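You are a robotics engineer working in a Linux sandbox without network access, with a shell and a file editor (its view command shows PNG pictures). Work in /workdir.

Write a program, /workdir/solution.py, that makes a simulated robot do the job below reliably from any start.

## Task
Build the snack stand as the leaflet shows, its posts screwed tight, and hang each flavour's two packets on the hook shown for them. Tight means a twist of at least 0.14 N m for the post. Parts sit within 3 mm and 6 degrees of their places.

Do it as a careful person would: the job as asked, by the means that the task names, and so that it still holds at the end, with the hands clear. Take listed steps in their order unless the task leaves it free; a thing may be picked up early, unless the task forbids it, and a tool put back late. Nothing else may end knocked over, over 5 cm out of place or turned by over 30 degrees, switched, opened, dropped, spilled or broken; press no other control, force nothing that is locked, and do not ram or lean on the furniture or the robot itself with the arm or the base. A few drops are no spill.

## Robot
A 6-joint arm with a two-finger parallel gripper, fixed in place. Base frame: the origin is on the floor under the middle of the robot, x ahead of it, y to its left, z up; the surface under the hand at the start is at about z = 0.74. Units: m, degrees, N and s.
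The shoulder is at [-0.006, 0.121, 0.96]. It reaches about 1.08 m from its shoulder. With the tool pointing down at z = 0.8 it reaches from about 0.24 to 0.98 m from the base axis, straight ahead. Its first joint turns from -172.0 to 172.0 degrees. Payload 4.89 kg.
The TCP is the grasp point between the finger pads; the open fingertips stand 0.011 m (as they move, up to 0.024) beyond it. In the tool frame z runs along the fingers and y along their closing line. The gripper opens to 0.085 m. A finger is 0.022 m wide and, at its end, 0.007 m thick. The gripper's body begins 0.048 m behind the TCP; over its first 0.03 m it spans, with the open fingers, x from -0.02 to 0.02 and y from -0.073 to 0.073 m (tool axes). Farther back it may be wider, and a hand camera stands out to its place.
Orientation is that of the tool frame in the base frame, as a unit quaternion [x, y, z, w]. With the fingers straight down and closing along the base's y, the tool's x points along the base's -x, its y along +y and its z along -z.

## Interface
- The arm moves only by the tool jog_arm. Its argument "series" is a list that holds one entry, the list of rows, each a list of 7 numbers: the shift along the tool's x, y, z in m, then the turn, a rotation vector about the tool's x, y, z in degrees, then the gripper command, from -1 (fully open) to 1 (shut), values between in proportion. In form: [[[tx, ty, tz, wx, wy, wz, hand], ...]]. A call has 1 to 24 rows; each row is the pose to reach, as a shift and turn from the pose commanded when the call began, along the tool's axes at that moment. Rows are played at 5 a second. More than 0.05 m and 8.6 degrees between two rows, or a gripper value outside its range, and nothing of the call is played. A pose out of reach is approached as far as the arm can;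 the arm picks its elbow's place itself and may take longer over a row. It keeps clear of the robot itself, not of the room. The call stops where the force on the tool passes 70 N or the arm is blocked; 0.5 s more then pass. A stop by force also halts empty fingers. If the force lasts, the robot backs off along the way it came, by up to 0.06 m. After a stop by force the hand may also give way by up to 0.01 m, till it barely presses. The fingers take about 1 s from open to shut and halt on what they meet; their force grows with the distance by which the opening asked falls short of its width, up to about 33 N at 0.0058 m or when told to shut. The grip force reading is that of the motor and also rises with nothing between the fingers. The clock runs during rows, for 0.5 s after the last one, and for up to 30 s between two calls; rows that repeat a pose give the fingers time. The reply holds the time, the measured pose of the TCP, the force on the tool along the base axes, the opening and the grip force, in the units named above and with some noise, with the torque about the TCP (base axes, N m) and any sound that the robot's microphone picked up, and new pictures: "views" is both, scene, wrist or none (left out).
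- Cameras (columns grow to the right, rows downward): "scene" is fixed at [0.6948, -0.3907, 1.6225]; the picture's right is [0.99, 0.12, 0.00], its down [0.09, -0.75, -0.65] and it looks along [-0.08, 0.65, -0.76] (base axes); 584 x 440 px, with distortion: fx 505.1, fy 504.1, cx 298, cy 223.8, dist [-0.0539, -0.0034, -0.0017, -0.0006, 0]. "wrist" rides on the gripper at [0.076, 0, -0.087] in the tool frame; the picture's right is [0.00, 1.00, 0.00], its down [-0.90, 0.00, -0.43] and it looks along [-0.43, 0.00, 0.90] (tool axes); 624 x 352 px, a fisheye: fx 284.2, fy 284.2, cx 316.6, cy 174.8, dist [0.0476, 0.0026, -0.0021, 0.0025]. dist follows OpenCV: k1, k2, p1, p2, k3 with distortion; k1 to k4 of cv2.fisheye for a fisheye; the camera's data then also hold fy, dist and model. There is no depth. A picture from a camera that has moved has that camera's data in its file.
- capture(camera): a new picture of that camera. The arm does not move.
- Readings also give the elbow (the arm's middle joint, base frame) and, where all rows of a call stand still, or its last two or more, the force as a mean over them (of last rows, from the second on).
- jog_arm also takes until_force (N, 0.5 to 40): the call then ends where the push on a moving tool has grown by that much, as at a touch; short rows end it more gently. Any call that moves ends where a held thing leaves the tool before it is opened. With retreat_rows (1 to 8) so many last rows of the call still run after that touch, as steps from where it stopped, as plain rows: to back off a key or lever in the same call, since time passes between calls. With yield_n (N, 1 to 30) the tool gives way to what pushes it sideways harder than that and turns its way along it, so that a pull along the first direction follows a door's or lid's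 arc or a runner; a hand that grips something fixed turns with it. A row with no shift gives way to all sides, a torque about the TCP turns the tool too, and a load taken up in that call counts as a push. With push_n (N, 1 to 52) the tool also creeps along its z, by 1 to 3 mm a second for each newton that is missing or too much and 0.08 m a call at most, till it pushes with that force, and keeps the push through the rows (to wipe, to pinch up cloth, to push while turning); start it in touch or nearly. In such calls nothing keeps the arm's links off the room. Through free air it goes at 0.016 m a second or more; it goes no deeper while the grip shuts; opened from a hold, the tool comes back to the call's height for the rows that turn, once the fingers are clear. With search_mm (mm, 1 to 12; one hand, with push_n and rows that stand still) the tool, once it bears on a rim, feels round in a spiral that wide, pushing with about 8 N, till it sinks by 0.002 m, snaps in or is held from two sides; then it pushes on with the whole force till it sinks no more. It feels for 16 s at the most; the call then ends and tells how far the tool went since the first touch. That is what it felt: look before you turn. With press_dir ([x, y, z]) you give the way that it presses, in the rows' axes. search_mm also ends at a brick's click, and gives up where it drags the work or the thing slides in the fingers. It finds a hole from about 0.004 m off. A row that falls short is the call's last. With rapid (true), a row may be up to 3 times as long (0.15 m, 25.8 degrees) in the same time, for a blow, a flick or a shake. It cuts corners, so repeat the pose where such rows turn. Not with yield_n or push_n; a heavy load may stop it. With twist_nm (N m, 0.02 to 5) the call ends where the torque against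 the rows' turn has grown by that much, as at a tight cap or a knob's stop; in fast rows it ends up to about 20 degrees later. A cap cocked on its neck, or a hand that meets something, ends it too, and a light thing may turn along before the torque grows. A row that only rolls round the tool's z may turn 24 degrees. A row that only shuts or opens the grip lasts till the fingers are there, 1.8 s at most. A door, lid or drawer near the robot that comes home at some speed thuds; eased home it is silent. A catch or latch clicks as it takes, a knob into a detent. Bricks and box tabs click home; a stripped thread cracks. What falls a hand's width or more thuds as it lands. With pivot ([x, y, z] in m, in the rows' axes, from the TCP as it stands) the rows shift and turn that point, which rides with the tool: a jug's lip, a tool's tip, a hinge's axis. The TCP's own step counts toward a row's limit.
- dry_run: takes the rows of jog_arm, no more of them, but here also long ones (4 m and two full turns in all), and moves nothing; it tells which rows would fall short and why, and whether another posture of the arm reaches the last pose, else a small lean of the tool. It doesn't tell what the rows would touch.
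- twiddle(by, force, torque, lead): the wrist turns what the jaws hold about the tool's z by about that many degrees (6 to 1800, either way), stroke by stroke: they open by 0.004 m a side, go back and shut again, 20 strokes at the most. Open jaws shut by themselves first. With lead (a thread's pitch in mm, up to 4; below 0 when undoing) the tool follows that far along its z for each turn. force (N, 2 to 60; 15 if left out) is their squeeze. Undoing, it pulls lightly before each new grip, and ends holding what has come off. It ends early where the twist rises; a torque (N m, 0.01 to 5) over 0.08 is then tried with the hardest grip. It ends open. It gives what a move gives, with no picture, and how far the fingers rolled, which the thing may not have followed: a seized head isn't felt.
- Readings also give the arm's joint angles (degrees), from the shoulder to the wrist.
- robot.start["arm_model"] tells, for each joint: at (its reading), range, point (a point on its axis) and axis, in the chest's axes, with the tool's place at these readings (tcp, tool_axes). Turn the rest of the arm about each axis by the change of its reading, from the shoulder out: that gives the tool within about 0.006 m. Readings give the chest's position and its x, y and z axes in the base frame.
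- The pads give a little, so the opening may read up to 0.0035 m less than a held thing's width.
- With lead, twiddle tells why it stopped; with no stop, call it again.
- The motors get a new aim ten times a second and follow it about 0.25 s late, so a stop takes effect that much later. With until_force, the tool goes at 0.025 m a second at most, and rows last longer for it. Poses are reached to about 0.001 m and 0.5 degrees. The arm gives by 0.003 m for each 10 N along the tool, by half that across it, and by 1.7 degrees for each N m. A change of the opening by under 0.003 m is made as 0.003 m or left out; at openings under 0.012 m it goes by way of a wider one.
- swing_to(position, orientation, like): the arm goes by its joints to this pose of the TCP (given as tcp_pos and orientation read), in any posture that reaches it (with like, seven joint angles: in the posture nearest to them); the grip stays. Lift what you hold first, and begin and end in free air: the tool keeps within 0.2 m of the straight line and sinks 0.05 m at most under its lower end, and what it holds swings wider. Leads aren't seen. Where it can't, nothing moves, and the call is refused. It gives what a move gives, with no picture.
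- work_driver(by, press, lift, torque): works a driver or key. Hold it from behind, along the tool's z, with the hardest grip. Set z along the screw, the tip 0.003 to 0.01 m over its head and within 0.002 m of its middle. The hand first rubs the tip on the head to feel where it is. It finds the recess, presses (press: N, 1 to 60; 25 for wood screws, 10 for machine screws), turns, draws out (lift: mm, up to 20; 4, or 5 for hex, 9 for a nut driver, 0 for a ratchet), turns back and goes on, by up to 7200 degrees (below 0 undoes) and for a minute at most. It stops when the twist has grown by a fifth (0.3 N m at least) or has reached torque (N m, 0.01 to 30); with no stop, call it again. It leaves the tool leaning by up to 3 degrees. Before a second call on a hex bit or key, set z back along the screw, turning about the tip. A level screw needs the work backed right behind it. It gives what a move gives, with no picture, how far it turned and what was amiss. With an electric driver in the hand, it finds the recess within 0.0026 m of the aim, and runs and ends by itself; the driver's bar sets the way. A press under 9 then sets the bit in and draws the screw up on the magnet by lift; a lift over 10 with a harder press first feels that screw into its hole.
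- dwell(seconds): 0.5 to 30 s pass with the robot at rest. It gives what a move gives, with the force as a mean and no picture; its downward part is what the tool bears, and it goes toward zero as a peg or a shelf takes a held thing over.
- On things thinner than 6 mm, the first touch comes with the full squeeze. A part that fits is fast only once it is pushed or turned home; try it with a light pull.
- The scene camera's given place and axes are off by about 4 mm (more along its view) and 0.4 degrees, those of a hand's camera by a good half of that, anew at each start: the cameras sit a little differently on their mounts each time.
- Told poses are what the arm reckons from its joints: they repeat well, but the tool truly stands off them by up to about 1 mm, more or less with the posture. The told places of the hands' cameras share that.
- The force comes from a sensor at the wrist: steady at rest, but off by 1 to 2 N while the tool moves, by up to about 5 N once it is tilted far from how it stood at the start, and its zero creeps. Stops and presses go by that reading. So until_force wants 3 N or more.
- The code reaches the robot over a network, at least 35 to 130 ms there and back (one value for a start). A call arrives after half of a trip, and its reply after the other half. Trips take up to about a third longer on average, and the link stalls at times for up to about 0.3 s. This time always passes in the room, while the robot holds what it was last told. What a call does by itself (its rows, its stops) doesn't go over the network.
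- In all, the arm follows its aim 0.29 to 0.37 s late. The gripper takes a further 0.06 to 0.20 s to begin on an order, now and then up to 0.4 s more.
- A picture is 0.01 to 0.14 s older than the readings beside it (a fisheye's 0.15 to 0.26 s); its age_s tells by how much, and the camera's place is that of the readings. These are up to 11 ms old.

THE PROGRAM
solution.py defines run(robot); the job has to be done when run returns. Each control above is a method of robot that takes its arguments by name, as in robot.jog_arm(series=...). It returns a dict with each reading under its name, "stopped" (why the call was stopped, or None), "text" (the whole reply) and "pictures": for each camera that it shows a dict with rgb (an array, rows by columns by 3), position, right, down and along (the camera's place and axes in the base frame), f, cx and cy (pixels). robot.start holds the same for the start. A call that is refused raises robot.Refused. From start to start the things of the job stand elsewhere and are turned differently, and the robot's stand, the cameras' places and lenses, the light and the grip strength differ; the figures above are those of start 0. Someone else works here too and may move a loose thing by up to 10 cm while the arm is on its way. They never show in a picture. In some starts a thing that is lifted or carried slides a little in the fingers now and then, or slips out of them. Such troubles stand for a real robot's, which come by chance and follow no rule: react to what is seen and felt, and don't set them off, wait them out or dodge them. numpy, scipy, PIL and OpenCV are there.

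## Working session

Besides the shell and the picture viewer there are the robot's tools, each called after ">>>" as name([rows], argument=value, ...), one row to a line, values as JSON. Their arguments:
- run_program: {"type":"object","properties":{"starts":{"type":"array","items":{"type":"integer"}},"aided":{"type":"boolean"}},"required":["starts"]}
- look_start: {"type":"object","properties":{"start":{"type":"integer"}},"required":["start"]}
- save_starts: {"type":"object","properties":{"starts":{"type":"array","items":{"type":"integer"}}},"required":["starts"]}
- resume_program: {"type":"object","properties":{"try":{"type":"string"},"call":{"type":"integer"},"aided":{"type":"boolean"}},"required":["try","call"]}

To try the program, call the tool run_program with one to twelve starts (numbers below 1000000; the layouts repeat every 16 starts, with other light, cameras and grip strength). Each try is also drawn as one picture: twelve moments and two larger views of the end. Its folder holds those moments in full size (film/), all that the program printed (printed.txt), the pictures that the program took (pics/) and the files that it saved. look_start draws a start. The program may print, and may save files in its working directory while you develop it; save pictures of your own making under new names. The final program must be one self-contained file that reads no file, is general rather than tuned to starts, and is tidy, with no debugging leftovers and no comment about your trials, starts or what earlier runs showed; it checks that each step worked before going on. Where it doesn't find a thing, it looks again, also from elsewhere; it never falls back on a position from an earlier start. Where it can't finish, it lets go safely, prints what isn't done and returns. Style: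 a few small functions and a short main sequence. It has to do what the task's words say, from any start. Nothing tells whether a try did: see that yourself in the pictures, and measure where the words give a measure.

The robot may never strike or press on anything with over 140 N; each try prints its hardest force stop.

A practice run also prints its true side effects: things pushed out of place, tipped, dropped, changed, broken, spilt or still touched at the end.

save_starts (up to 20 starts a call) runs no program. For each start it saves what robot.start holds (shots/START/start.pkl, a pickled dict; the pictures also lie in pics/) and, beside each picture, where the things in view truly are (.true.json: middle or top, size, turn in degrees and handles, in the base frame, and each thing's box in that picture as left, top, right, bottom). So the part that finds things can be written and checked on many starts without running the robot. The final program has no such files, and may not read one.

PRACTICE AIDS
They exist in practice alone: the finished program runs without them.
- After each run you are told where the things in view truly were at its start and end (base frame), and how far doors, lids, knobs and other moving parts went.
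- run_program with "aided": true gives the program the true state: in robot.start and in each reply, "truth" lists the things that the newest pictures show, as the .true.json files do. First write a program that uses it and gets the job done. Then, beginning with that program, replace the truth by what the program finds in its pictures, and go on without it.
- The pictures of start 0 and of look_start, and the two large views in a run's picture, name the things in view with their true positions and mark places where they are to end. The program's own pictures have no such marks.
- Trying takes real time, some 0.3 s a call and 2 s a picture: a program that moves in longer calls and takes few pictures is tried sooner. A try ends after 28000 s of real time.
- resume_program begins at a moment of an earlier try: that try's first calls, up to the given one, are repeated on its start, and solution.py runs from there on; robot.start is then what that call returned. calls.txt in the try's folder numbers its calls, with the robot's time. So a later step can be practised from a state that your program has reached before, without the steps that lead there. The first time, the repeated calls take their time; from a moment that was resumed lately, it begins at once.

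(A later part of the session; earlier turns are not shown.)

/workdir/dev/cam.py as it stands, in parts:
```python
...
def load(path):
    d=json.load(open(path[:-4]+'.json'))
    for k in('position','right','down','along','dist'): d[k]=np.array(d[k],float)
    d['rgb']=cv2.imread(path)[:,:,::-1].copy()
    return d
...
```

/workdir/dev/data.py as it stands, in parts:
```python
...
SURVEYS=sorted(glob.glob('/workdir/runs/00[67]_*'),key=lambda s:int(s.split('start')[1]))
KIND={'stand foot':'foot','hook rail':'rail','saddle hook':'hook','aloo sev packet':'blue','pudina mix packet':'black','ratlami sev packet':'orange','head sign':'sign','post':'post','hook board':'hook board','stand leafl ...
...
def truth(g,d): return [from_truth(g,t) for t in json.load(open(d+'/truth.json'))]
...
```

```bash
cd /workdir; cat src/a_head.py src/b_shapes.py
```

```text
"""Builds the snack stand: posts, rail, hooks, two rounds of packets, head sign.

Every thing is a set of coloured convex parts. The same parts are used to find it
in the hand camera's pictures, to measure it in the fingers, and to keep clear of it.
Poses are 4 x 4 matrices in metres; shapes and offsets are written in millimetres.
"""
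import itertools
from functools import cached_property, lru_cache

import cv2
import numpy as np
from scipy.spatial import ConvexHull
from scipy.spatial.transform import Rotation

cv2.setNumThreads(1)

MM = 0.001
TABLE = 0.74
UP = np.array([0.0, 0.0, 1.0])
FLAVOURS = ("blue", "black", "orange")  # aloo, pudina, ratlami: left to right on the leaflet
SEATS = (-79, 0, 79)


class Trouble(Exception):
    """A step did not work out."""


# ---------------------------------------------------------------- poses

def pose(position=(0, 0, 0), rotation=np.eye(3)):
    matrix = np.eye(4)
    matrix[:3, :3], matrix[:3, 3] = rotation, position
    return matrix


def shift(x=0, y=0, z=0):
    return pose(np.array([x, y, z]) * MM)


def turn(axis, degrees):
    c, s = np.cos(np.radians(degrees)), np.sin(np.radians(degrees))
    i, j = {"x": (1, 2), "y": (2, 0), "z": (0, 1)}[axis]
    matrix = np.eye(4)
    matrix[i, i], matrix[i, j], matrix[j, i], matrix[j, j] = c, -s, s, c
    return matrix


def twist(step):
    """The pose given by a shift in millimetres and a rotation vector in degrees."""
    return pose(np.array(step[:3]) * MM, cv2.Rodrigues(np.radians(step[3:]))[0])


def untwist(matrix):
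    return np.r_[matrix[:3, 3] / MM, Rotation.from_matrix(matrix[:3, :3]).as_rotvec(degrees=True)]


def inverse(matrix):
    return pose(-matrix[:3, 3] @ matrix[:3, :3], matrix[:3, :3].T)


def carry(matrix, points):
    return points @ matrix[:3, :3].T + matrix[:3, 3]


def unit(vectors):
    return vectors / (np.linalg.norm(vectors, axis=-1, keepdims=True) + 1e-12)


def bearing(vector):
    return np.degrees(np.arctan2(vector[1], vector[0]))


def angle(a, b):
    return np.degrees(np.arccos(np.clip(unit(a) @ unit(b), -1, 1)))


# ---------------------------------------------------------------- shapes

class Part:
    """A convex piece of one colour. Pieces without a colour only hide and block."""

    def __init__(self, colour, corners):
        self.colour = colour
        self.hull = ConvexHull(np.array(corners, float) * MM)
        self.corners = self.hull.points[self.hull.vertices]
        self.planes = np.unique(self.hull.equations.round(6), axis=0)
        self.centre = self.corners.mean(0)
        self.radius = np.linalg.norm(self.corners - self.centre, axis=1).max()

    @cached_property
    def skin(self):
        """Points spread over the surface, the closer the smaller the piece is."""
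        spacing, triangles = max(4 * MM, self.radius / 16), self.hull.points[self.hull.simplices]
        points = []
        for triangle in triangles:
            n = int(np.linalg.norm(triangle - np.roll(triangle, 1, 0), axis=1).max() / spacing) + 1
            points.append(np.array([(i, j, n - i - j) for i in range(n + 1) for j in range(n + 1 - i)]) @ triangle / n)
        points = np.concatenate([self.corners, *points])
        return points[np.unique((points / spacing).round(), axis=0, return_index=True)[1]]

    def outline(self, eye):
        """Both ends of the edges that bound the piece as seen from eye."""
        hull = self.hull
        facing = hull.equations[:, :3] @ eye + hull.equations[:, 3] > 0
        face, corner = np.nonzero(facing[:, None] & ~facing[hull.neighbors])
        return [hull.points[hull.simplices[face, (corner + k) % 3]] for k in (1, 2)]


def grid(*values):
    return list(itertools.product(*map(np.atleast_1d, values)))


def box(colour, xs, ys, zs):
    return Part(colour, grid(xs, ys, zs))


def rod(colour, start, end, diameter, end_diameter=None):
    axis = unit(np.subtract(end, start))
    a = unit(np.cross(axis, np.eye(3)[np.argmin(abs(axis))]))
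    phases = np.arange(16)[:, None] * np.pi / 8
    ring = 0.506 * (np.cos(phases) * a + np.sin(phases) * np.cross(axis, a))
    return Part(colour, np.r_[start + ring * diameter, end + ring * (end_diameter or diameter)])


def pouch(colour, *sections):
    """A stretch of a packet's body from (height, thickness) sections shaped like a lens."""
    return Part(colour, [(x, side * (1 + (thickness / 2 - 1) * (1 - (x / 29) ** 2)), z)
                         for z, thickness in sections for x in np.linspace(-29, 29, 7) for side in (-1, 1)])


def sheet(xs, heights):
    """Points on the leaflet, which leans back."""
    return [(x, height / 2 - 96, height * 0.866) for x in xs for height in heights]


def packet_parts(colour):
    return [box(colour, (-29, 29), (-1, 1), (78, 108)), pouch(colour, (78, 2), (66, 11), (54, 15)),
            pouch("white", (54, 15), (43, 17)), pouch(colour, (43, 17), (0, 17)),
            rod("not " + colour, (0, -0.1, 93), (0, 0.1, 93), 11.5)]


ENDS = (-118, 118)
SHAPES = {
    "foot": [box("red", (-135, 135), (-62.5, 62.5), (4, 8))]
    + [rod(None, (x, 37.5, 8), (x, 37.5, 23), 8) for x in ENDS],
    "post": [rod(None, (0, 0, 0), (0, 0, 112), 16), rod("black", (0, 0, 112), (0, 0, 130), 25),
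             rod("metal", (0, 0, 130), (0, 0, 159), 9), rod("metal", (0, 0, 159), (0, 0, 167), 9, 4)],
    "rail": [box("red", (-110, 110), (-3, 3), (0, 20))] + [rod("red", (x, 0, 0), (x, 0, 20), 19) for x in ENDS]
    + [box(None, (x + d - 1.5, x + d + 1.5), (-3, 3), (20, 24)) for x in SEATS for d in (-12, 12)],
    "hook": [box("metal", (-9, 9), (-2.5, 2.5), (2, 17)), box("metal", (-9, 9), (-6, 6), (-19, 2)),
             rod("metal", (0, -6, -11), (0, -70, -11), 4), rod("metal", (0, -70, -11), (0, -81, -7.5), 4)],
    "sign": [box("yellow", (-128, 128), (-2, 2), (20, 73))]
    + [rod("yellow", (x, 0, 0), (x, 0, 20), 17) for x in ENDS],
    "hook board": [box("wood", (-135, 135), (-125, 125), (0, 10)), box(None, (-105, 105), (-34, -28), (10, 40))],
    "packet board": [box("wood", (-125, 125), (-110, 110), (0, 10))]
    + [box(None, (-120, 120), (y - 18, y + 18), (10, 28)) for y in (-80, -5)],
    "leaflet": [Part(None, [*sheet((-210, 210), (0, 306)), (-210, 97, 0), (210, 97, 0)]),
                Part("red", [*sheet((73, 196), (20, 76)), (135, -73, 42.5)])],
    **{colour: packet_parts(colour) for colour in FLAVOURS},
}


def fingertip(width):
    """How far the fingertips stand beyond the TCP at this opening."""
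    return 24.5 - 57.15 + np.sqrt(57.15 ** 2 - (width / 2 - 5.3) ** 2)


@lru_cache(None)
def hand_parts(width):
    """Pads, fingers, links and palm in the tool's frame at an opening in whole millimetres."""
    half, tip = width / 2 + 0.15, fingertip(width)
    pad = [(-11, tip), (7, tip), (11, tip - 3.7), (11, tip - 37.5), (-11, tip - 37.5)]
    links = [(8, [(half + 7, tip - 6), (half + 13, tip - 8), (half + 14, tip - 40), (half + 7, tip - 40)]),
             (14, [(half + 2, tip - 39), (half + 31, tip - 41), (half + 31, tip - 54), (half + 2, tip - 54)]),
             (20, [(half + 1, tip - 44), (half + 13, tip - 40), (20, -95), (6, -95)]),
             (14, [(half + 20, tip - 48), (half + 31, tip - 48), (68, -95), (50, -100)])]
    return ([Part("black", [(x, side * y, z) for x, z in pad for y in (half, half + 6.5)]) for side in (-1, 1)]
            + [Part(None, [(x, side * y, z) for x in (-depth, depth) for y, z in outline])
               for side in (-1, 1) for depth, outline in links]
            + [box(None, (-21, 21), (-40, 40), (-100, -50))])


class Thing:
    def __init__(self, kind, where, parts=None):
        self.kind, self.pose = kind, where
        self.parts = parts or SHAPES[kind]

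    def point(self, x=0, y=0, z=0):
        return carry(self.pose, np.array([x, y, z]) * MM)

    def centre(self):
        corners = np.concatenate([part.corners for part in self.parts])
        return carry(self.pose, (corners.min(0) + corners.max(0)) / 2)

    def skin(self):
        return carry(self.pose, np.concatenate([part.skin for part in self.parts]))

    def distances(self, points):
        """How far each point is outside the thing, in millimetres; a little less near corners."""
        local, least = carry(inverse(self.pose), points), np.full(len(points), 50 * MM)
        for part in self.parts:
            near = np.nonzero(((local - part.centre) ** 2).sum(1) < (part.radius + 30 * MM) ** 2)[0]
            least[near] = np.minimum(least[near], (part.planes[:, :3] @ local[near].T + part.planes[:, 3:]).max(0))
        return least / MM
```

```bash
cd /workdir; cat src/c_view.py src/d_search.py
```

```text
# ---------------------------------------------------------------- pictures

# Each colour as soft ranges (out, in, in, out) of hue, saturation, value and chroma, the table being grey.
COLOURS = {
    "red": dict(hue=(-35, -25, 7, 12), saturation=(0.15, 0.3), chroma=(0.08, 0.16)),
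    "orange": dict(hue=(5, 10, 20, 25), saturation=(0.15, 0.3), chroma=(0.08, 0.16)),
    "wood": dict(hue=(20, 25, 37, 42), saturation=(0.18, 0.28), chroma=(0.05, 0.1)),
    "yellow": dict(hue=(36, 42, 85, 95), saturation=(0.3, 0.45), chroma=(0.06, 0.12)),
    "blue": dict(hue=(214, 220, 250, 265), saturation=(0.17, 0.28), chroma=(0.06, 0.12)),
    "black": dict(value=(0.58, 0.38), chroma=(0.16, 0.1)),
    "white": dict(saturation=(0.25, 0.15), value=(0.4, 0.6)),
    "metal": dict(saturation=(0.3, 0.12), value=(0.25, 0.4)),
    "table": dict(saturation=(0.08, 0.04), value=(0.4, 0.55)),
}


class Lens:
    """What is learnt about the hand camera: its true seat and the table's colour in it."""

    def __init__(self):
        self.seat = np.eye(4)
        self.grey = np.full(3, 175.0)

    def balance(self, views):
        """Takes the commonest pale colour next to the colourful things for the table's."""
        samples = []
        for view in views:
            _, saturation, value = cv2.split(cv2.cvtColor(view.rgb, cv2.COLOR_RGB2HSV))
            near = cv2.dilate(((saturation > 110) & (value > 80)).astype(np.uint8), np.ones((41, 41)))
            samples.append(cv2.blur(view.rgb, (5, 5))[(near > 0) & (saturation < 70) & (value > 90)][::5])
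        pale = np.concatenate(samples).astype(float)
        tint = pale[:, [0, 2]] / pale[:, [1]]
        counts, *bins = np.histogram2d(*tint.T, bins=60, range=[(0.7, 1.3)] * 2)
        peak = np.unravel_index(cv2.blur(counts, (3, 3)).argmax(), counts.shape)
        common = abs(tint - [edges[i] + 0.005 for edges, i in zip(bins, peak)]).max(1) < 0.025
        self.grey = np.percentile(pale[common], 65, axis=0)
        for view in views:
            view.maps.clear()


class View:
    """One picture of the hand camera, with the hand's place."""

    def __init__(self, reply, lens):
        self.data = reply["pictures"]["wrist"]
        self.rgb, self.lens, self.maps = self.data["rgb"], lens, {}
        axes = np.array([self.data[name] for name in ("right", "down", "along")]).T
        self.told = pose(self.data["position"], Rotation.from_matrix(axes).as_matrix())
        self.hand = Thing("hand", tool_pose(reply), hand_parts(round(reply["gripper_width"] / MM)))

    @property
    def eye(self):
        return (self.told @ self.lens.seat)[:3, 3]

    def project(self, points):
        x, y, z = np.moveaxis(carry(inverse(self.told @ self.lens.seat), points), -1, 0)
        radius = np.hypot(x, y) + 1e-9
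        a = np.minimum(np.arctan2(radius, z), 1.5)
        scale = a * np.polyval([*self.data["dist"][3::-1], 1], a * a) / radius
        return np.stack([self.data["f"] * x * scale + self.data["cx"],
                         self.data["fy"] * y * scale + self.data["cy"]], -1)

    def map(self, colour):
        """How well each pixel fits a colour, 0 to 255; "clear" is what the hand leaves open."""
        if colour.startswith("not "):
            return 255 - self.map(colour[4:])
        if colour not in self.maps:
            self.maps[colour] = self.clear_area() if colour == "clear" else self.colour_area(colour)
        return self.maps[colour]

    def colour_area(self, colour):
        balanced = cv2.GaussianBlur((self.rgb / self.lens.grey).astype(np.float32), (3, 3), 0.6)
        hue, saturation, value = cv2.split(cv2.cvtColor(balanced, cv2.COLOR_RGB2HSV))
        measures = dict(hue=(hue + 60) % 360 - 60, saturation=saturation, value=value, chroma=saturation * value)
        fit = 255.0
        for name, bounds in COLOURS[colour].items():
            for out, within in (bounds[:2], bounds[:-3:-1])[:len(bounds) // 2]:
                fit = fit * np.clip((measures[name] - out) / (within - out), 0, 1)
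        return fit.astype(np.uint8)

    def clear_area(self):
        area = np.zeros(self.rgb.shape[:2], np.uint8)
        cv2.circle(area, (round(self.data["cx"]), round(self.data["cy"])), 305, 255, -1)
        for part in self.hand.parts:
            corners = self.project(carry(self.hand.pose, part.corners)).round().astype(np.int32)
            cv2.fillConvexPoly(area, cv2.convexHull(corners), 0)
        return cv2.erode(area, np.ones((5, 5)), borderValue=0)


def tool_pose(reply):
    return pose(reply["tcp_pos"], Rotation.from_quat(reply["orientation"]).as_matrix())


def sample(image, pixels):
    pixels = pixels.astype(np.float32)
    return cv2.remap(image, pixels[..., 0], pixels[..., 1], cv2.INTER_LINEAR).astype(np.float32)


def first_hits(eye, rays, things):
    """How far each ray goes till it meets a part, and that part's colour."""
    distance, colour = np.full(len(rays), np.inf), np.full(len(rays), None)
    for thing in things:
        start, along = carry(inverse(thing.pose), eye), rays @ thing.pose[:3, :3]
        for part in thing.parts:
            offset = part.centre - start
            near = np.nonzero(offset @ offset - (along @ offset) ** 2 < part.radius ** 2)[0]
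            if len(near):
                slope = along[near] @ part.planes[:, :3].T + 1e-12
                reach = -(part.planes[:, :3] @ start + part.planes[:, 3]) / slope
                enter = np.where(slope < 0, reach, 0).max(1)
                hit = (enter < np.where(slope > 0, reach, np.inf).min(1)) & (enter < distance[near])
                distance[near[hit]] = enter[hit]
                colour[near[hit]] = "black" if thing.kind == "hand" else part.colour
    return distance, colour


# ---------------------------------------------------------------- measuring by outlines

class Outline:
    """The points of a thing's outline that a view should show against another colour."""

    def __init__(self, thing, view, others):
        self.thing, self.view = thing, view
        eye = carry(inverse(thing.pose), view.eye)
        points, outward, colours = [], [], []
        for part in (part for part in thing.parts if part.colour):
            a, b = part.outline(eye)
            spacing = max(0.014 * np.linalg.norm(part.centre - eye), part.radius / 20)
            ends = np.r_[0, np.cumsum(np.linalg.norm(b - a, axis=1))]
            steps = np.interp(np.arange(spacing / 2, ends[-1], spacing), ends, np.arange(len(ends)))
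            edge = steps.astype(int)
            spots = a[edge] + (b - a)[edge] * (steps % 1)[:, None]
            across = unit(np.cross((b - a)[edge], spots - eye))
            points.append(spots)
            outward.append(across * np.sign((across * (spots - part.centre)).sum(1))[:, None])
            colours += [part.colour] * len(spots)
        points, colours = np.concatenate(points), np.array(colours)
        distance = np.linalg.norm(points - eye, axis=1)
        outward = np.concatenate(outward) * distance[:, None] / view.data["f"]
        keep = sample(view.map("clear"), view.project(carry(thing.pose, points))[None])[0] > 250
        keep |= thing is view.hand
        scene = list(dict.fromkeys([thing, view.hand, *others]))
        for side in (-1, 2.5):
            depth, colour = first_hits(view.eye, unit(carry(thing.pose, points + side * outward) - view.eye), scene)
            keep &= (depth > distance - 4 * MM) & ((side < 0) | (colour != colours))
        self.points, self.outward, self.colours = points[keep], outward[keep], colours[keep]

    def pixels(self, offset=0):
        return self.view.project(carry(self.thing.pose, self.points + offset))

    def match(self, reach):
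        """Looks across the outline, reach pixels each way, for the edge with the right colour inside."""
        pixels = self.pixels()
        self.normals = unit(self.pixels(self.outward) - pixels)
        offsets = np.arange(-reach - 2, reach + 2.1, 0.5)
        lines = pixels[:, None] + self.normals[:, None] * offsets[:, None]
        shades = sample(self.view.rgb, lines) / self.view.lens.grey
        contrast = np.linalg.norm(shades[:, 5:-3] - shades[:, 3:-5], axis=2)
        fits = np.zeros(lines.shape[:2])
        for colour in set(self.colours):
            fits[self.colours == colour] = sample(self.view.map(colour), lines[self.colours == colour]) / 255
        score = contrast * np.clip(fits[:, :-8] - 0.8 * fits[:, 8:], 0, 1)
        best = (score / (1 + (offsets[4:-4] / reach) ** 2)).argmax(1)
        rows = np.arange(len(best))
        around = np.clip(best[:, None] + np.arange(-3, 4), 0, contrast.shape[1] - 1)
        weights = contrast[rows[:, None], around]
        weights = np.clip(weights - 0.6 * weights.max(1, keepdims=True), 1e-9, None)
        found = (offsets[4:-4][around] * weights).sum(1) / weights.sum(1)
        self.targets, self.valid = pixels + self.normals * found[:, None], score[rows, best] > 0.02

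    def errors(self):
        return ((self.pixels() - self.targets) * self.normals).sum(1)[self.valid]


def adjust(outlines, place, spreads, reaches):
    """Finds the step for place(step) that lays the outlines on their edges; spreads bound each value."""
    spreads = np.array(spreads, float)
    step, free = np.zeros(len(spreads)), np.nonzero(spreads)[0]

    def errors(trial):
        place(trial)
        return np.concatenate([outline.errors() for outline in outlines])

    for reach in reaches:
        for outline in outlines:
            outline.match(reach)
        error = errors(step)
        slopes = np.array([errors(step + 0.1 * np.eye(len(step))[i]) - error for i in free]).T / 0.1
        prior, change = np.diag(4 / spreads[free] ** 2), np.zeros(len(free))
        for tolerance in np.geomspace(reach, reach / 4, 5):
            weighted = slopes.T / (1 + ((error + slopes @ change) / tolerance) ** 2) ** 2
            change = -np.linalg.solve(weighted @ slopes + prior, weighted @ error + prior @ step[free])
        step[free] += change
        error = errors(step)
    return (abs(error) < 1.2).sum() / max(sum(len(outline.points) for outline in outlines), 12)


def outlines_of(thing, views, others):
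    return [outline for outline in (Outline(thing, view, others) for view in views) if len(outline.points) > 2]


def measure(thing, views, others, spreads, frame=None, reaches=(6, 4, 2, 2)):
    """Moves the thing onto its outline in the views and tells what share of the outline was found.

    The spreads are the likely shifts (mm) and turns (degrees) along the frame's axes.
    """
    frame = pose(thing.centre()) if frame is None else frame
    local = inverse(frame) @ thing.pose
    outlines = outlines_of(thing, views, others)

    def place(step):
        thing.pose = frame @ twist(step) @ local

    return adjust(outlines, place, spreads, reaches) if outlines else 0.0


def calibrate(lens, things, views):
    """Finds the camera's true seat from the open fingers and from things seen from many sides."""
    for reaches in ((12, 8, 5, 3), (3, 2, 2)):
        outlines = [outline for thing in things for outline in outlines_of(thing, views, things)]
        outlines += [Outline(view.hand, view, []) for view in views]
        seat, poses = lens.seat, [thing.pose for thing in things]

        def place(step):
            lens.seat = seat @ twist(step[:6])
            for thing, start, (x, y, yaw) in zip(things, poses, step[6:].reshape(-1, 3)):
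                thing.pose = start @ shift(x, y) @ turn("z", yaw)

        share = adjust(outlines, place, [10, 10, 10, 2, 2, 2] + [20, 20, 5] * len(things), reaches)
    return share

# ---------------------------------------------------------------- searching

def around(half_x, half_y, z, count=4):
    xs, ys = np.linspace(-half_x, half_x, count + 2)[1:-1], np.linspace(-half_y, half_y, count + 2)[1:-1]
    return grid((-half_x, half_x), ys, z) + grid(xs, (-half_y, half_y), z)


def packet_probes(colour):
    return [(colour, 3, grid((-24, -12, 12, 24), 0, (84, 102))), (colour, 2, grid((-23, 23), 0, (33, 66))),
            ("white", 1, grid((-20, -10, 0, 10, 20), 0, 48)),
            ("not " + colour, 3, grid((-37, 37), 0, (66, 102)) + grid((-20, 0, 20), 0, 118))]


# Spots on and beside each thing, as (colour, weight, points), that tell it from others.
PROBES = {
    "foot": [("red", 2, around(129, 57, 8)), ("not red", 2, around(142, 69, 8)),
             ("white", 1, grid(range(-50, 51, 10), -45, 8))],
    "post": [("black", 3, around(7, 7, 122, 2)), ("not black", 2, around(22, 22, 122, 2)),
             ("metal", 1, grid(0, 0, 152))],
    "rail": [("red", 1, grid(np.linspace(-123, 123, 12), 0, 12)),
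             ("not red", 1, grid((-90, -30, 30, 90), (-16, 16), 12) + grid((-135, 135), 0, 12))],
    "hook": [("metal", 2, grid((-5, 5), 0, (0, 12))), ("metal", 2, grid(0, range(-75, -20, 10), -11)),
             ("not metal", 3, grid((-18, 18), 0, 12) + grid((-10, 10), (-70, -50, -30), -11))],
    "sign": [("yellow", 1, grid(np.linspace(-123, 123, 8), 0, (26, 68)) + grid(ENDS, 0, 10)),
             ("not yellow", 1, grid((-136, 136), 0, 68) + grid((-90, -30, 30, 90), 0, 86))],
    "hook board": [("wood", 1, around(129, 119, 10)), ("not wood", 1, around(142, 132, 10))],
    "packet board": [("wood", 1, around(119, 104, 10)), ("not wood", 1, around(132, 117, 10))],
    "leaflet": [("red", 2, sheet((-135, 0, 85, 135, 185), [25])), ("red", 1, sheet((-135, 0, 135), [112])),
                ("white", 2, sheet((-190, -80, -55, 55), (25, 112)))],
    **{colour: packet_probes(colour) for colour in FLAVOURS},
}

ON_BOARD = shift(z=10)
RESTS = {
    "foot": [shift()], "hook board": [shift()], "packet board": [shift()], "leaflet": [shift()],
    "post": [ON_BOARD], "rail": [ON_BOARD], "sign": [ON_BOARD], "hook": [shift(z=40) @ turn("x", 2)],
    **{colour: [ON_BOARD, shift(0, -54, 12) @ turn("x", -90)] for colour in FLAVOURS},
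}


class Chart:
    """Colours over a square of the table, level by level, as the views agree on them."""

    CELL = 3 * MM

    def __init__(self, views, centre, half):
        self.views, self.levels, self.size = views, {}, int(2 * half / self.CELL)
        self.corner = np.array(centre[:2]) - half

    def level(self, colour, height):
        if (colour, height) not in self.levels:
            steps = np.arange(0, self.size + 2, 3) * self.CELL
            xs, ys = np.meshgrid(self.corner[0] + steps, self.corner[1] + steps, indexing="ij")
            points = np.stack([xs, ys, np.full_like(xs, TABLE + height * MM)], -1)
            fine = np.stack(np.meshgrid(*[np.arange(self.size) / 3] * 2), -1)
            total, seen = 0.0, 0.3
            for view in self.views:
                pixels = sample(view.project(points).astype(np.float32), fine)
                clear = sample(view.map("clear"), pixels) / 255
                total, seen = total + clear * sample(view.map(colour), pixels), seen + clear
            self.levels[colour, height] = (total / seen).astype(np.uint8)
        return self.levels[colour, height]

    def matches(self, kind, rest):
        """Sets the thing's first probe on each cell of its colour and gives the best poses with their scores."""
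        groups = [(colour, weight, carry(rest, np.array(points) * MM)) for colour, weight, points in PROBES[kind]]
        anchor, total = groups[0][2][0] * (1, 1, 0), sum(weight for _, weight, _ in groups)
        extent = max(np.linalg.norm((points - anchor)[:, :2], axis=1).max() for _, _, points in groups)
        border = int(extent / self.CELL) + 2
        levels = [[np.pad(self.level(colour, 2 * round(z / MM / 2)), border) for z in points[:, 2]]
                  for colour, _, points in groups]
        cells = np.flatnonzero(cv2.dilate(levels[0][0], np.ones((3, 3))) > 70)
        width = self.size + 2 * border
        best, yaws = np.zeros((2, len(cells)))
        for yaw in np.linspace(0, 360, int(extent * 900), endpoint=False):
            score, spin = 1.0, turn("z", yaw)[:2, :3].T / self.CELL
            for maps, (_, weight, points) in zip(levels, groups):
                offsets = ((points - anchor) @ spin).round().astype(int) @ (width, 1)
                hits = sum(level.take(cells + offset).astype(np.uint16) for level, offset in zip(maps, offsets))
                score = score * (0.05 + hits / np.float32(268 * len(maps))) ** (weight / total)
            yaws[score > best] = yaw
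            best = np.maximum(best, score)
        places = self.corner + (np.c_[divmod(cells, width)] - border) * self.CELL
        return [(best[i], pose([*places[i], TABLE]) @ turn("z", yaws[i]) @ pose(-anchor) @ rest)
                for i in np.argsort(-best)[:1500] if best[i] > 0.35]

    def guesses(self, kind):
        """The likeliest distinct poses of such a thing, best first."""
        found = sorted((match for rest in RESTS[kind] for match in self.matches(kind, rest)), key=lambda m: -m[0])
        marks = np.concatenate([part.corners[:1] for part in SHAPES[kind]])
        taken = np.zeros((0, *marks.shape))
        for score, where in found:
            spots = carry(where, marks)
            if (np.linalg.norm(taken - spots, axis=2).max(1) > 20 * MM).all():
                taken = np.r_[taken, [spots]]
                yield score, where
```

```bash
cd /workdir; cat dev/data.py dev/arm.py; cat tmp/t9.py tmp/t10.py; cat tmp/mont.py tmp/crop.py; cat solution.py
```

```text
"""dev helpers: datasets and truth -> Things"""
import sys,glob,json,pickle,re,numpy as np,cv2
sys.path.insert(0,'/workdir/dev')
from cam import stack
def loadsrc(*names):
    g={}
    for f in sorted(glob.glob('/workdir/src/*.py')):
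        if not names or f.split('/')[-1][0] in names: exec(compile(open(f).read(),f,'exec'),g)
    return g
def pic(path):
    d=json.load(open(path[:-4]+'.json')); d['rgb']=cv2.imread(path)[:,:,::-1].copy(); return d
SURVEYS=sorted(glob.glob('/workdir/runs/00[67]_*'),key=lambda s:int(s.split('start')[1]))
KIND={'stand foot':'foot','hook rail':'rail','saddle hook':'hook','aloo sev packet':'blue','pudina mix packet':'black','ratlami sev packet':'orange','head sign':'sign','post':'post','hook board':'hook board','stand leaflet':'leaflet','packet board':'packet board'}
CENTRE={'foot':(0,0,11.5),'rail':(0,0,12),'hook':(0,-37.5,-1),'blue':(0,0,54),'black':(0,0,54),'orange':(0,0,54),'sign':(0,0,36.5),'post':(0,0,83.5),'hook board':(0,0,20),'leaflet':(0,0,132.5),'packet board':(0,0,14)}
def from_truth(g,t):
    k=KIND[t['name']]
    T=g['pose'](t['centre'])@g['turn']('z',t['yaw'])@g['turn']('x',(t['tilt'] if k=='hook' else -t['tilt']))@g['shift'](*(-np.array(CENTRE[k])))
    return g['Thing'](k,T)
def truth(g,d): return [from_truth(g,t) for t in json.load(open(d+'/truth.json'))]
def cam_pose(p):
    M=np.array([p['right'],p['down'],p['along']]).T; u,_,vt=np.linalg.svd(M); T=np.eye(4); T[:3,:3]=u@vt; T[:3,3]=p['position']; return T
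def _nominal():
    from scipy.spatial.transform import Rotation
    L=[]
    for k in range(16):
        s=pickle.load(open(f'/workdir/shots/{k}/start.pkl','rb')); T=np.eye(4); T[:3,:3]=Rotation.from_quat(s['orientation']).as_matrix(); T[:3,3]=s['tcp_pos']
        L.append(np.linalg.inv(T)@cam_pose(s['pictures']['wrist']))
    M=np.mean(L,0); u,_,vt=np.linalg.svd(M[:3,:3]); M[:3,:3]=u@vt
    return M,np.std(L,0)
try: NOMINAL=np.load('/workdir/tmp/nominal.npy')
except Exception:
    NOMINAL,sd=_nominal(); print(NOMINAL.round(5),sd.round(5)); np.save('/workdir/tmp/nominal.npy',NOMINAL)
def reply(path,width=0.0853,camera='wrist'):
    from scipy.spatial.transform import Rotation
    p=pic(path); T=cam_pose(p)@np.linalg.inv(NOMINAL)
    return {'pictures':{camera:p},'tcp_pos':T[:3,3],'orientation':Rotation.from_matrix(T[:3,:3]).as_quat(),'gripper_width':width}
def survey(d): return [reply(f) for f in sorted(glob.glob(d+'/pics/*wrist.png'))[1:]]
def overlay(g,view,things,scale=3,marks=(),gamma=0.75):
    im=cv2.resize((255*(view.rgb[:,:,::-1]/255.)**gamma).astype(np.uint8),None,fx=scale,fy=scale,interpolation=cv2.INTER_CUBIC)
    px=lambda uv:((uv+0.5)*scale-0.5)*16
    for t in things:
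        eye=g['carry'](g['inverse'](t.pose),view.eye)
        for p in t.parts:
            for a,b in zip(*p.outline(eye)):
                uv=view.project(g['carry'](t.pose,a+(b-a)*np.linspace(0,1,8)[:,None]))
                if np.abs(uv).max()<900: cv2.polylines(im,[px(uv).astype(np.int32)],False,(0,255,0) if p.colour else (255,255,0),1,cv2.LINE_AA,4)
    for uv in marks: cv2.circle(im,tuple(px(uv).astype(int)),20,(255,0,255),-1,cv2.LINE_AA,4)
    return cv2.rotate(im,cv2.ROTATE_180)
def err(g,P,t):
    turn,carry,MM=g['turn'],g['carry'],0.001
    c=np.array(CENTRE[t.kind])*MM; best=None; pk=t.kind in('blue','black','orange')
    for f in [np.eye(4)]+[turn('z',180)]*(pk or t.kind in ('rail','sign','post','hook board','packet board'))+[turn('x',180),turn('y',180)]*bool(pk and t.pose[2,2]<.5):
        a=g['angle'](P[:3,2],t.pose[:3,2]) if t.kind=='post' else np.linalg.norm(g['untwist'](g['inverse'](t.pose)@P@f)[3:])
        e=(np.linalg.norm(carry(P,c)-carry(t.pose,c))/MM,a,(carry(P,c)-carry(t.pose,c))/MM)
        if best is None or e[1]<best[1]: best=e
    return best
def nearest(g,thing,T):
    return min((err(g,thing.pose,t) for t in T if t.kind==thing.kind),key=lambda e:e[0],default=(999,999,np.zeros(3)))
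import numpy as np, os, sys
from scipy.spatial.transform import Rotation as Rot
Z=np.array([0,0,1.])
def pose_of(r):
    return np.array(r['tcp_pos'],float), Rot.from_quat(r['orientation']).as_matrix()
def down(yaw, pitch=0):
    c,s=np.cos(np.radians(yaw)),np.sin(np.radians(yaw))
    R=np.array([[-c,-s,0],[-s,c,0],[0,0,-1.]])
    return R@Rot.from_euler('y',-pitch,degrees=True).as_matrix()
def ex_ey(yaw):
    a=np.radians(yaw); return np.array([np.cos(a),np.sin(a),0]),np.array([-np.sin(a),np.cos(a),0])
def G(w): return float(np.clip(1-2*w/0.085,-1,1))
SKIP=('joint angles','elbow','joints allow','chest','truth','pictures')
def show(tag,r):
    print(tag,'|',' | '.join(l for l in r['text'].split('\n') if not l.startswith(SKIP)))
class Arm:
    def __init__(s,robot,g=-1):
        s.r=robot; s.g=g; s.took(robot.start)
    def took(s,r):
        s.last=r; s.p,s.R=pose_of(r); return r
    def rows(s,rows,views='none',**kw):
        return s.took(s.r.jog_arm(series=[[[float(v) for v in r] for r in rows]],views=views,**kw))
    def go(s,p=None,R=None,g=None,views='none',step=0.04,hold=2,**kw):
        if g is not None: s.g=g
        p=s.p if p is None else np.array(p,float); R=s.R if R is None else R
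        while True:
            d=s.R.T@(p-s.p); w=Rot.from_matrix(s.R.T@R).as_rotvec(degrees=True)
            n=int(max(1,np.ceil(np.linalg.norm(d)/step),np.ceil(np.linalg.norm(w)/8)))
            m=min(n,22)
            rows=[[*(d*i/n),*(w*i/n),s.g] for i in range(1,m+1)]
            if m==n: rows+=[rows[-1]]*hold
            s.rows(rows,views if m==n else 'none',**kw)
            if s.last['stopped']:
                show('STOP',s.last); return s.last
            if m==n: return s.last
    def grip(s,w,views='none'):
        s.g=G(w); return s.rows([[0,0,0,0,0,0,s.g]]*3,views)
    def look(s,target,yaw,pitch,dist,g=None):
        R=down(yaw,pitch)
        cam=np.array(target)-R@np.array([-0.43,0,0.903])*dist
        return s.go(cam-R@np.array([0.076,0,-0.087]),R,g,views='wrist')
def tr(r,name):
    for t in r.get('truth') or []:
        if name in t['name']: print('   T',t['name'],t['centre'],t['yaw'],t['tilt'],t['foot_top_z'])
def settle(a,p,R,g=None,views='none',**kw):
    a.go(p,R,g,**kw)
    for k in range(3):
        e=np.array(p)-a.p; w=Rot.from_matrix(a.R.T@R).as_rotvec(degrees=True)
        print('   err',np.round(e*1000,1),np.round(w,2))
        if np.abs(e).max()<0.00035 and np.abs(w).max()<0.25: break
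        a.go(p,R,hold=1)
    if views!='none': return a.r.capture(camera=views)
import sys; sys.path.insert(0,'/workdir/dev')
from data import *
import time
g=loadsrc('a','b','c','d'); globals().update(g)
np.set_printoptions(suppress=True,linewidth=200,precision=2)
for d in SURVEYS[int(sys.argv[1]):int(sys.argv[2])]:
    lens=Lens(); V=[View(r,lens) for r in survey(d)]; lens.balance(V); T=truth(g,d); t0=time.time()
    F=[t for t in T if t.kind=='foot'][0]; F.pose[2,3]=0.74; calibrate(lens,[Thing('foot',F.pose)],V)
    ch=Chart(V,F.pose[:3,3],0.56); out=[]; known=[]
    for kind in ('packet board','hook board','leaflet','foot','post','rail','sign','hook')+FLAVOURS:
        s=''; n=0; want=sum(t.kind==kind for t in T); got=[]
        for sc,P in itertools.islice(ch.guesses(kind),60):
            th=Thing(kind,P)
            if kind in FLAVOURS+('post','hook') and any((o.distances(th.skin())<3).mean()>0.1 for o in known+got if o.kind in FLAVOURS+('post','hook')): continue
            sp=(10,10,5,5,5,10) if kind in FLAVOURS else (10,10,0.5,0.5,0.5,10) if kind in('hook','rail','sign') else (10,10,0,0,0,10)
            measure(th,V,known+got,sp); q=measure(th,V,known+got,sp,reaches=(3,2)); e=nearest(g,th,T); n+=1
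            ok=e[0]<6 and e[1]<8
            s+=f' {"" if ok else "X"}{sc:.2f}/{q:.2f}({e[0]:.1f},{e[1]:.0f})'
            if ok and not any(np.linalg.norm(o.centre()-th.centre())<.01 for o in got): got.append(th)
            if n>=want+1 and len(got)==want or n>5: break
        known+=got
        out.append(kind[:6]+s+(' MISSING' if len(got)<want else ''))
    print(d[-7:],round(time.time()-t0,1),untwist(lens.seat),' | '.join(out))
import sys; sys.path.insert(0,'/workdir/dev')
from data import *
g=loadsrc('a','b','c','d'); globals().update(g)
np.set_printoptions(suppress=True,linewidth=200,precision=2)
d=SURVEYS[0]; lens=Lens(); V=[View(r,lens) for r in survey(d)]; lens.balance(V); T=truth(g,d)
F=[t for t in T if t.kind=='foot'][0]; F.pose[2,3]=0.74; calibrate(lens,[F],V); print(untwist(lens.seat))
pickle.dump((lens.seat,lens.grey),open('tmp/lens0.pkl','wb'))
ims=[]
def show(f,w,kinds,crop,sp=(3,3,0.3,.5,.5,3),extra=()):
    v=View(reply(f,w),lens); sel=[t for t in T if t.kind in kinds]; marks=[]
    for t in sel:
        P=t.pose; q=measure(t,[v]+list(extra),T,sp)
        for o in outlines_of(t,[v],T): o.match(3); marks+=list(o.targets[o.valid]); print(f[-13:],t.kind,round(q,2),len(o.points),untwist(inverse(P)@t.pose))
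    im=overlay(g,v,sel+[v.hand],4,marks); x,y,w,h=np.array(crop)*4; ims.append(im[y:y+h,x:x+w])
Q='runs/004_start0/pics/';P='runs/005_start0/pics/'
show(Q+'003_wrist.png',0.045,['post'],(225,20,160,210))
show(P+'100_wrist.png',0.036,['hook'],(250,90,250,240))
show(P+'081_wrist.png',0.025,['hook'],(250,0,220,180))
show(P+'139_wrist.png',0.072,['blue'],(200,80,240,150))
cv2.imwrite('tmp/a.png',stack(ims,2))
import cv2,sys,numpy as np
# usage: mont.py out scale cols files...
out,sc,cols=sys.argv[1],float(sys.argv[2]),int(sys.argv[3])
ims=[]
for f in sys.argv[4:]:
    im=cv2.imread(f)
    if 'wrist' in f: im=cv2.rotate(im,cv2.ROTATE_180)
    im=cv2.resize(im,None,fx=sc,fy=sc,interpolation=cv2.INTER_CUBIC if sc>1 else cv2.INTER_AREA)
    cv2.putText(im,f.split('/')[-1][:-4],(5,15),0,0.5,(0,255,255),1)
    ims.append(im)
h=max(i.shape[0] for i in ims); w=max(i.shape[1] for i in ims)
ims=[cv2.copyMakeBorder(i,0,h-i.shape[0],0,w-i.shape[1],cv2.BORDER_CONSTANT) for i in ims]
while len(ims)%cols: ims.append(ims[0]*0)
cv2.imwrite(out,np.vstack([np.hstack(ims[i:i+cols]) for i in range(0,len(ims),cols)]))
import cv2,sys,numpy as np
sys.path.insert(0,'/workdir/dev')
from cam import stack
# crop.py out cols  file,x,y,w,h,scale ...   (coords in the 180-rotated picture for wrist pics)
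out,cols=sys.argv[1],int(sys.argv[2]); ims=[]
for a in sys.argv[3:]:
    f,x,y,w,h,s=a.split(','); x,y,w,h,s=int(x),int(y),int(w),int(h),float(s)
    im=cv2.imread(f)
    if 'wrist' in f: im=cv2.rotate(im,cv2.ROTATE_180)
    im=(255*(im/255.)**0.75).astype(np.uint8)
    ims.append(cv2.resize(im[y:y+h,x:x+w],None,fx=s,fy=s,interpolation=cv2.INTER_CUBIC))
cv2.imwrite(out,stack(ims,cols))
import sys; sys.path.insert(0,'/workdir/dev')
from arm import *
import json
def run(robot):
    a=Arm(robot)
    T=robot.start['truth']
    get=lambda n:[np.array(t['centre']) for t in T if t['name']==n]
    F=get('stand foot')[0]; u,v=ex_ey(-45)
    B=np.mean(get('post'),0)-v*0.08; B[2]=0.78; H=get('hook rail')[0]-v*0.035
    rad=lambda P: np.degrees(np.arctan2(P[1],P[0]))
    a.go(a.p*[1,1,0]+Z*1.05)
    out=[]
    for P,dy,pitch,dist in[(H,-20,0,.36),(H,40,-10,.33),(F,110,0,.36),(F,10,20,.40),(F,0,-15,.33),(F,-110,0,.36),(B,-90,0,.4),(B,-30,10,.4),(B,30,0,.4),(B,90,0,.4)]:
        r=a.look(P,rad(P)+dy,pitch,dist); out+=r['truth']
    seen=[]
    for x in out:
        if not any(x['name']==y['name'] and x['centre']==y['centre'] for y in seen): seen.append(x)
    json.dump(seen,open('truth.json','w'))
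```

View /workdir/start0/pics/000_scene.png

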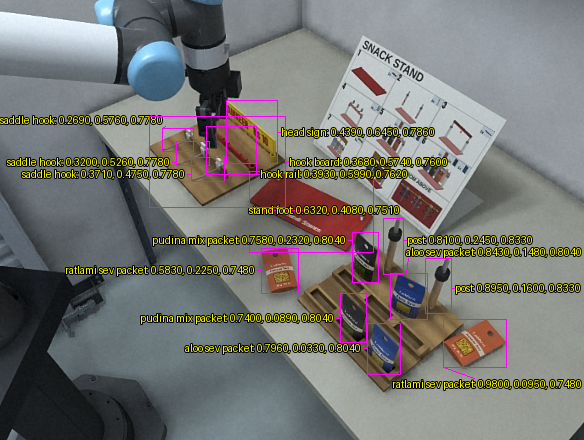

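```bash
cd /workdir; ls shots/0 shots/0/pics; python3 tmp/mont.py tmp/a.png 0.8 4 $(for k in 0 1 2 3 4 5 6 7; do ls shots/$k/pics/*scene.png; done); python3 tmp/mont.py tmp/b.png 0.8 4 $(for k in 8 9 10 11 12 13 14 15; do ls shots/$k/pics/*scene.png; done); python3 - <<'E'
import sys; sys.path.insert(0,'dev')
from data import *
for d in SURVEYS[:16]:
    T=json.load(open(d+'/truth.json'))
    print(d[-7:], ' | '.join(f"{KIND[t['name']][:6]} {t['centre'][0]:.3f},{t['centre'][1]:.3f},{t['centre'][2]:.3f} y{t['yaw']:.0f} t{t['tilt']:.0f}" for t in T if KIND[t['name']] in ('foot','post','rail','leaflet') or (KIND[t['name']] in ('blue','black','orange') and (t['tilt']>5 or abs(t['centre'][2]-.804)>.002))))
E
```

```text
shots/0:
pics
start.pkl

shots/0/pics:
000_scene.json
000_scene.png
000_scene.true.json
000_wrist.json
000_wrist.png
000_wrist.true.json
_start0 foot 0.632,0.408,0.751 y-28 t0 | rail 0.393,0.599,0.762 y-45 t0 | orange 0.583,0.225,0.748 y20 t91 | orange 0.980,0.095,0.748 y-56 t91 | post 0.810,0.245,0.833 y-45 t0 | post 0.895,0.160,0.833 y-45 t0 | leafle 0.831,0.564,0.873 y-45 t0
_start1 foot 0.681,0.253,0.751 y31 t0 | rail 0.433,0.502,0.762 y-36 t0 | post 0.846,0.139,0.833 y-45 t0 | post 0.931,0.054,0.833 y-45 t0 | leafle 0.827,0.494,0.873 y-49 t0
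_start2 foot 0.584,0.357,0.751 y-45 t0 | rail 0.358,0.563,0.762 y-45 t0 | orange 0.567,0.020,0.748 y-71 t91 | post 0.775,0.209,0.833 y-45 t0 | post 0.860,0.124,0.833 y-45 t0 | leafle 0.775,0.549,0.873 y-45 t0
_start3 foot 0.693,0.397,0.751 y-171 t0 | rail 0.464,0.598,0.762 y-45 t0 | post 0.881,0.245,0.833 y-45 t0 | post 0.966,0.160,0.833 y-45 t0 | leafle 0.881,0.584,0.873 y-45 t0
_start4 foot 0.647,0.439,0.751 y76 t0 | rail 0.429,0.634,0.762 y-45 t0 | black 0.740,0.366,0.749 y54 t89 | orange 0.636,0.274,0.750 y42 t90 | orange 0.734,-0.022,0.748 y133 t91 | post 0.846,0.280,0.833 y-45 t0 | post 0.931,0.195,0.833 y-45 t0 | leafle 0.845,0.619,0.873 y-45 t0
_start5 foot 0.705,0.273,0.751 y-53 t0 | rail 0.464,0.457,0.762 y-45 t0 | orange 0.824,-0.209,0.748 y-55 t91 | post 0.881,0.103,0.833 y-45 t0 | post 0.966,0.018,0.833 y-45 t0 | leafle 0.846,0.477,0.873 y-35 t0
_start6 foot 0.564,0.302,0.751 y41 t0 | rail 0.358,0.492,0.762 y-45 t0 | blue 0.638,-0.101,0.748 y102 t91 | black 0.527,-0.023,0.748 y120 t91 | post 0.775,0.139,0.833 y-45 t0 | post 0.860,0.054,0.833 y-45 t0 | leafle 0.775,0.478,0.873 y-45 t0
_start7 foot 0.584,0.344,0.751 y-40 t0 | rail 0.327,0.538,0.762 y-36 t0 | post 0.740,0.174,0.833 y-45 t0 | post 0.824,0.089,0.833 y-45 t0 | leafle 0.778,0.464,0.873 y-54 t0
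_start8 foot 0.672,0.271,0.751 y-134 t0 | rail 0.429,0.492,0.762 y-45 t0 | black 0.657,-0.088,0.748 y157 t91 | orange 0.978,-0.087,0.748 y-145 t91 | blue 0.702,0.182,0.750 y59 t88 | post 0.846,0.139,0.833 y-45 t0 | post 0.931,0.054,0.833 y-45 t0 | leafle 0.845,0.478,0.873 y-45 t0
_start9 foot 0.629,0.324,0.751 y121 t0 | rail 0.393,0.527,0.762 y-45 t0 | post 0.810,0.174,0.833 y-45 t0 | post 0.895,0.089,0.833 y-45 t0 | leafle 0.827,0.486,0.873 y-36 t0
start10 foot 0.720,0.371,0.751 y-45 t0 | rail 0.502,0.574,0.762 y-42 t0 | black 0.816,0.279,0.756 y-131 t81 | post 0.916,0.209,0.833 y-45 t0 | post 1.001,0.124,0.833 y-45 t0 | leafle 0.936,0.521,0.873 y-27 t0
start11 foot 0.691,0.386,0.751 y-139 t0 | rail 0.524,0.571,0.762 y127 t0 | blue 0.711,0.035,0.748 y-38 t91 | orange 1.049,0.242,0.748 y-63 t91 | post 0.846,0.280,0.833 y-45 t0 | post 0.931,0.195,0.833 y-45 t0 | leafle 0.817,0.645,0.873 y-42 t0
start12 foot 0.631,0.320,0.751 y35 t0 | rail 0.430,0.493,0.762 y-47 t0 | orange 0.594,0.083,0.748 y74 t91 | black 1.070,0.013,0.748 y-76 t91 | post 0.846,0.139,0.833 y-45 t0 | post 0.931,0.054,0.833 y-45 t0 | leafle 0.861,0.465,0.873 y-46 t0
start13 foot 0.619,0.251,0.751 y-45 t0 | rail 0.393,0.457,0.762 y-45 t0 | orange 0.647,0.120,0.752 y-13 t87 | black 0.598,-0.069,0.748 y143 t91 | orange 1.025,-0.057,0.748 y-135 t91 | post 0.810,0.103,0.833 y-45 t0 | post 0.895,0.018,0.833 y-45 t0 | leafle 0.810,0.442,0.873 y-45 t0
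start14 foot 0.662,0.421,0.751 y11 t0 | rail 0.427,0.622,0.762 y-46 t0 | orange 1.023,0.094,0.748 y-150 t91 | post 0.846,0.280,0.833 y-45 t0 | post 0.931,0.195,0.833 y-45 t0 | leafle 0.820,0.644,0.873 y-42 t0
start15 foot 0.725,0.287,0.751 y-45 t0 | rail 0.499,0.492,0.762 y-45 t0 | blue 0.857,-0.181,0.748 y88 t91 | orange 0.826,0.216,0.764 y-135 t75 | orange 1.127,-0.004,0.748 y-126 t91 | post 0.916,0.139,0.833 y-45 t0 | post 1.001,0.054,0.833 y-45 t0 | leafle 0.916,0.478,0.873 y-45 t0
```

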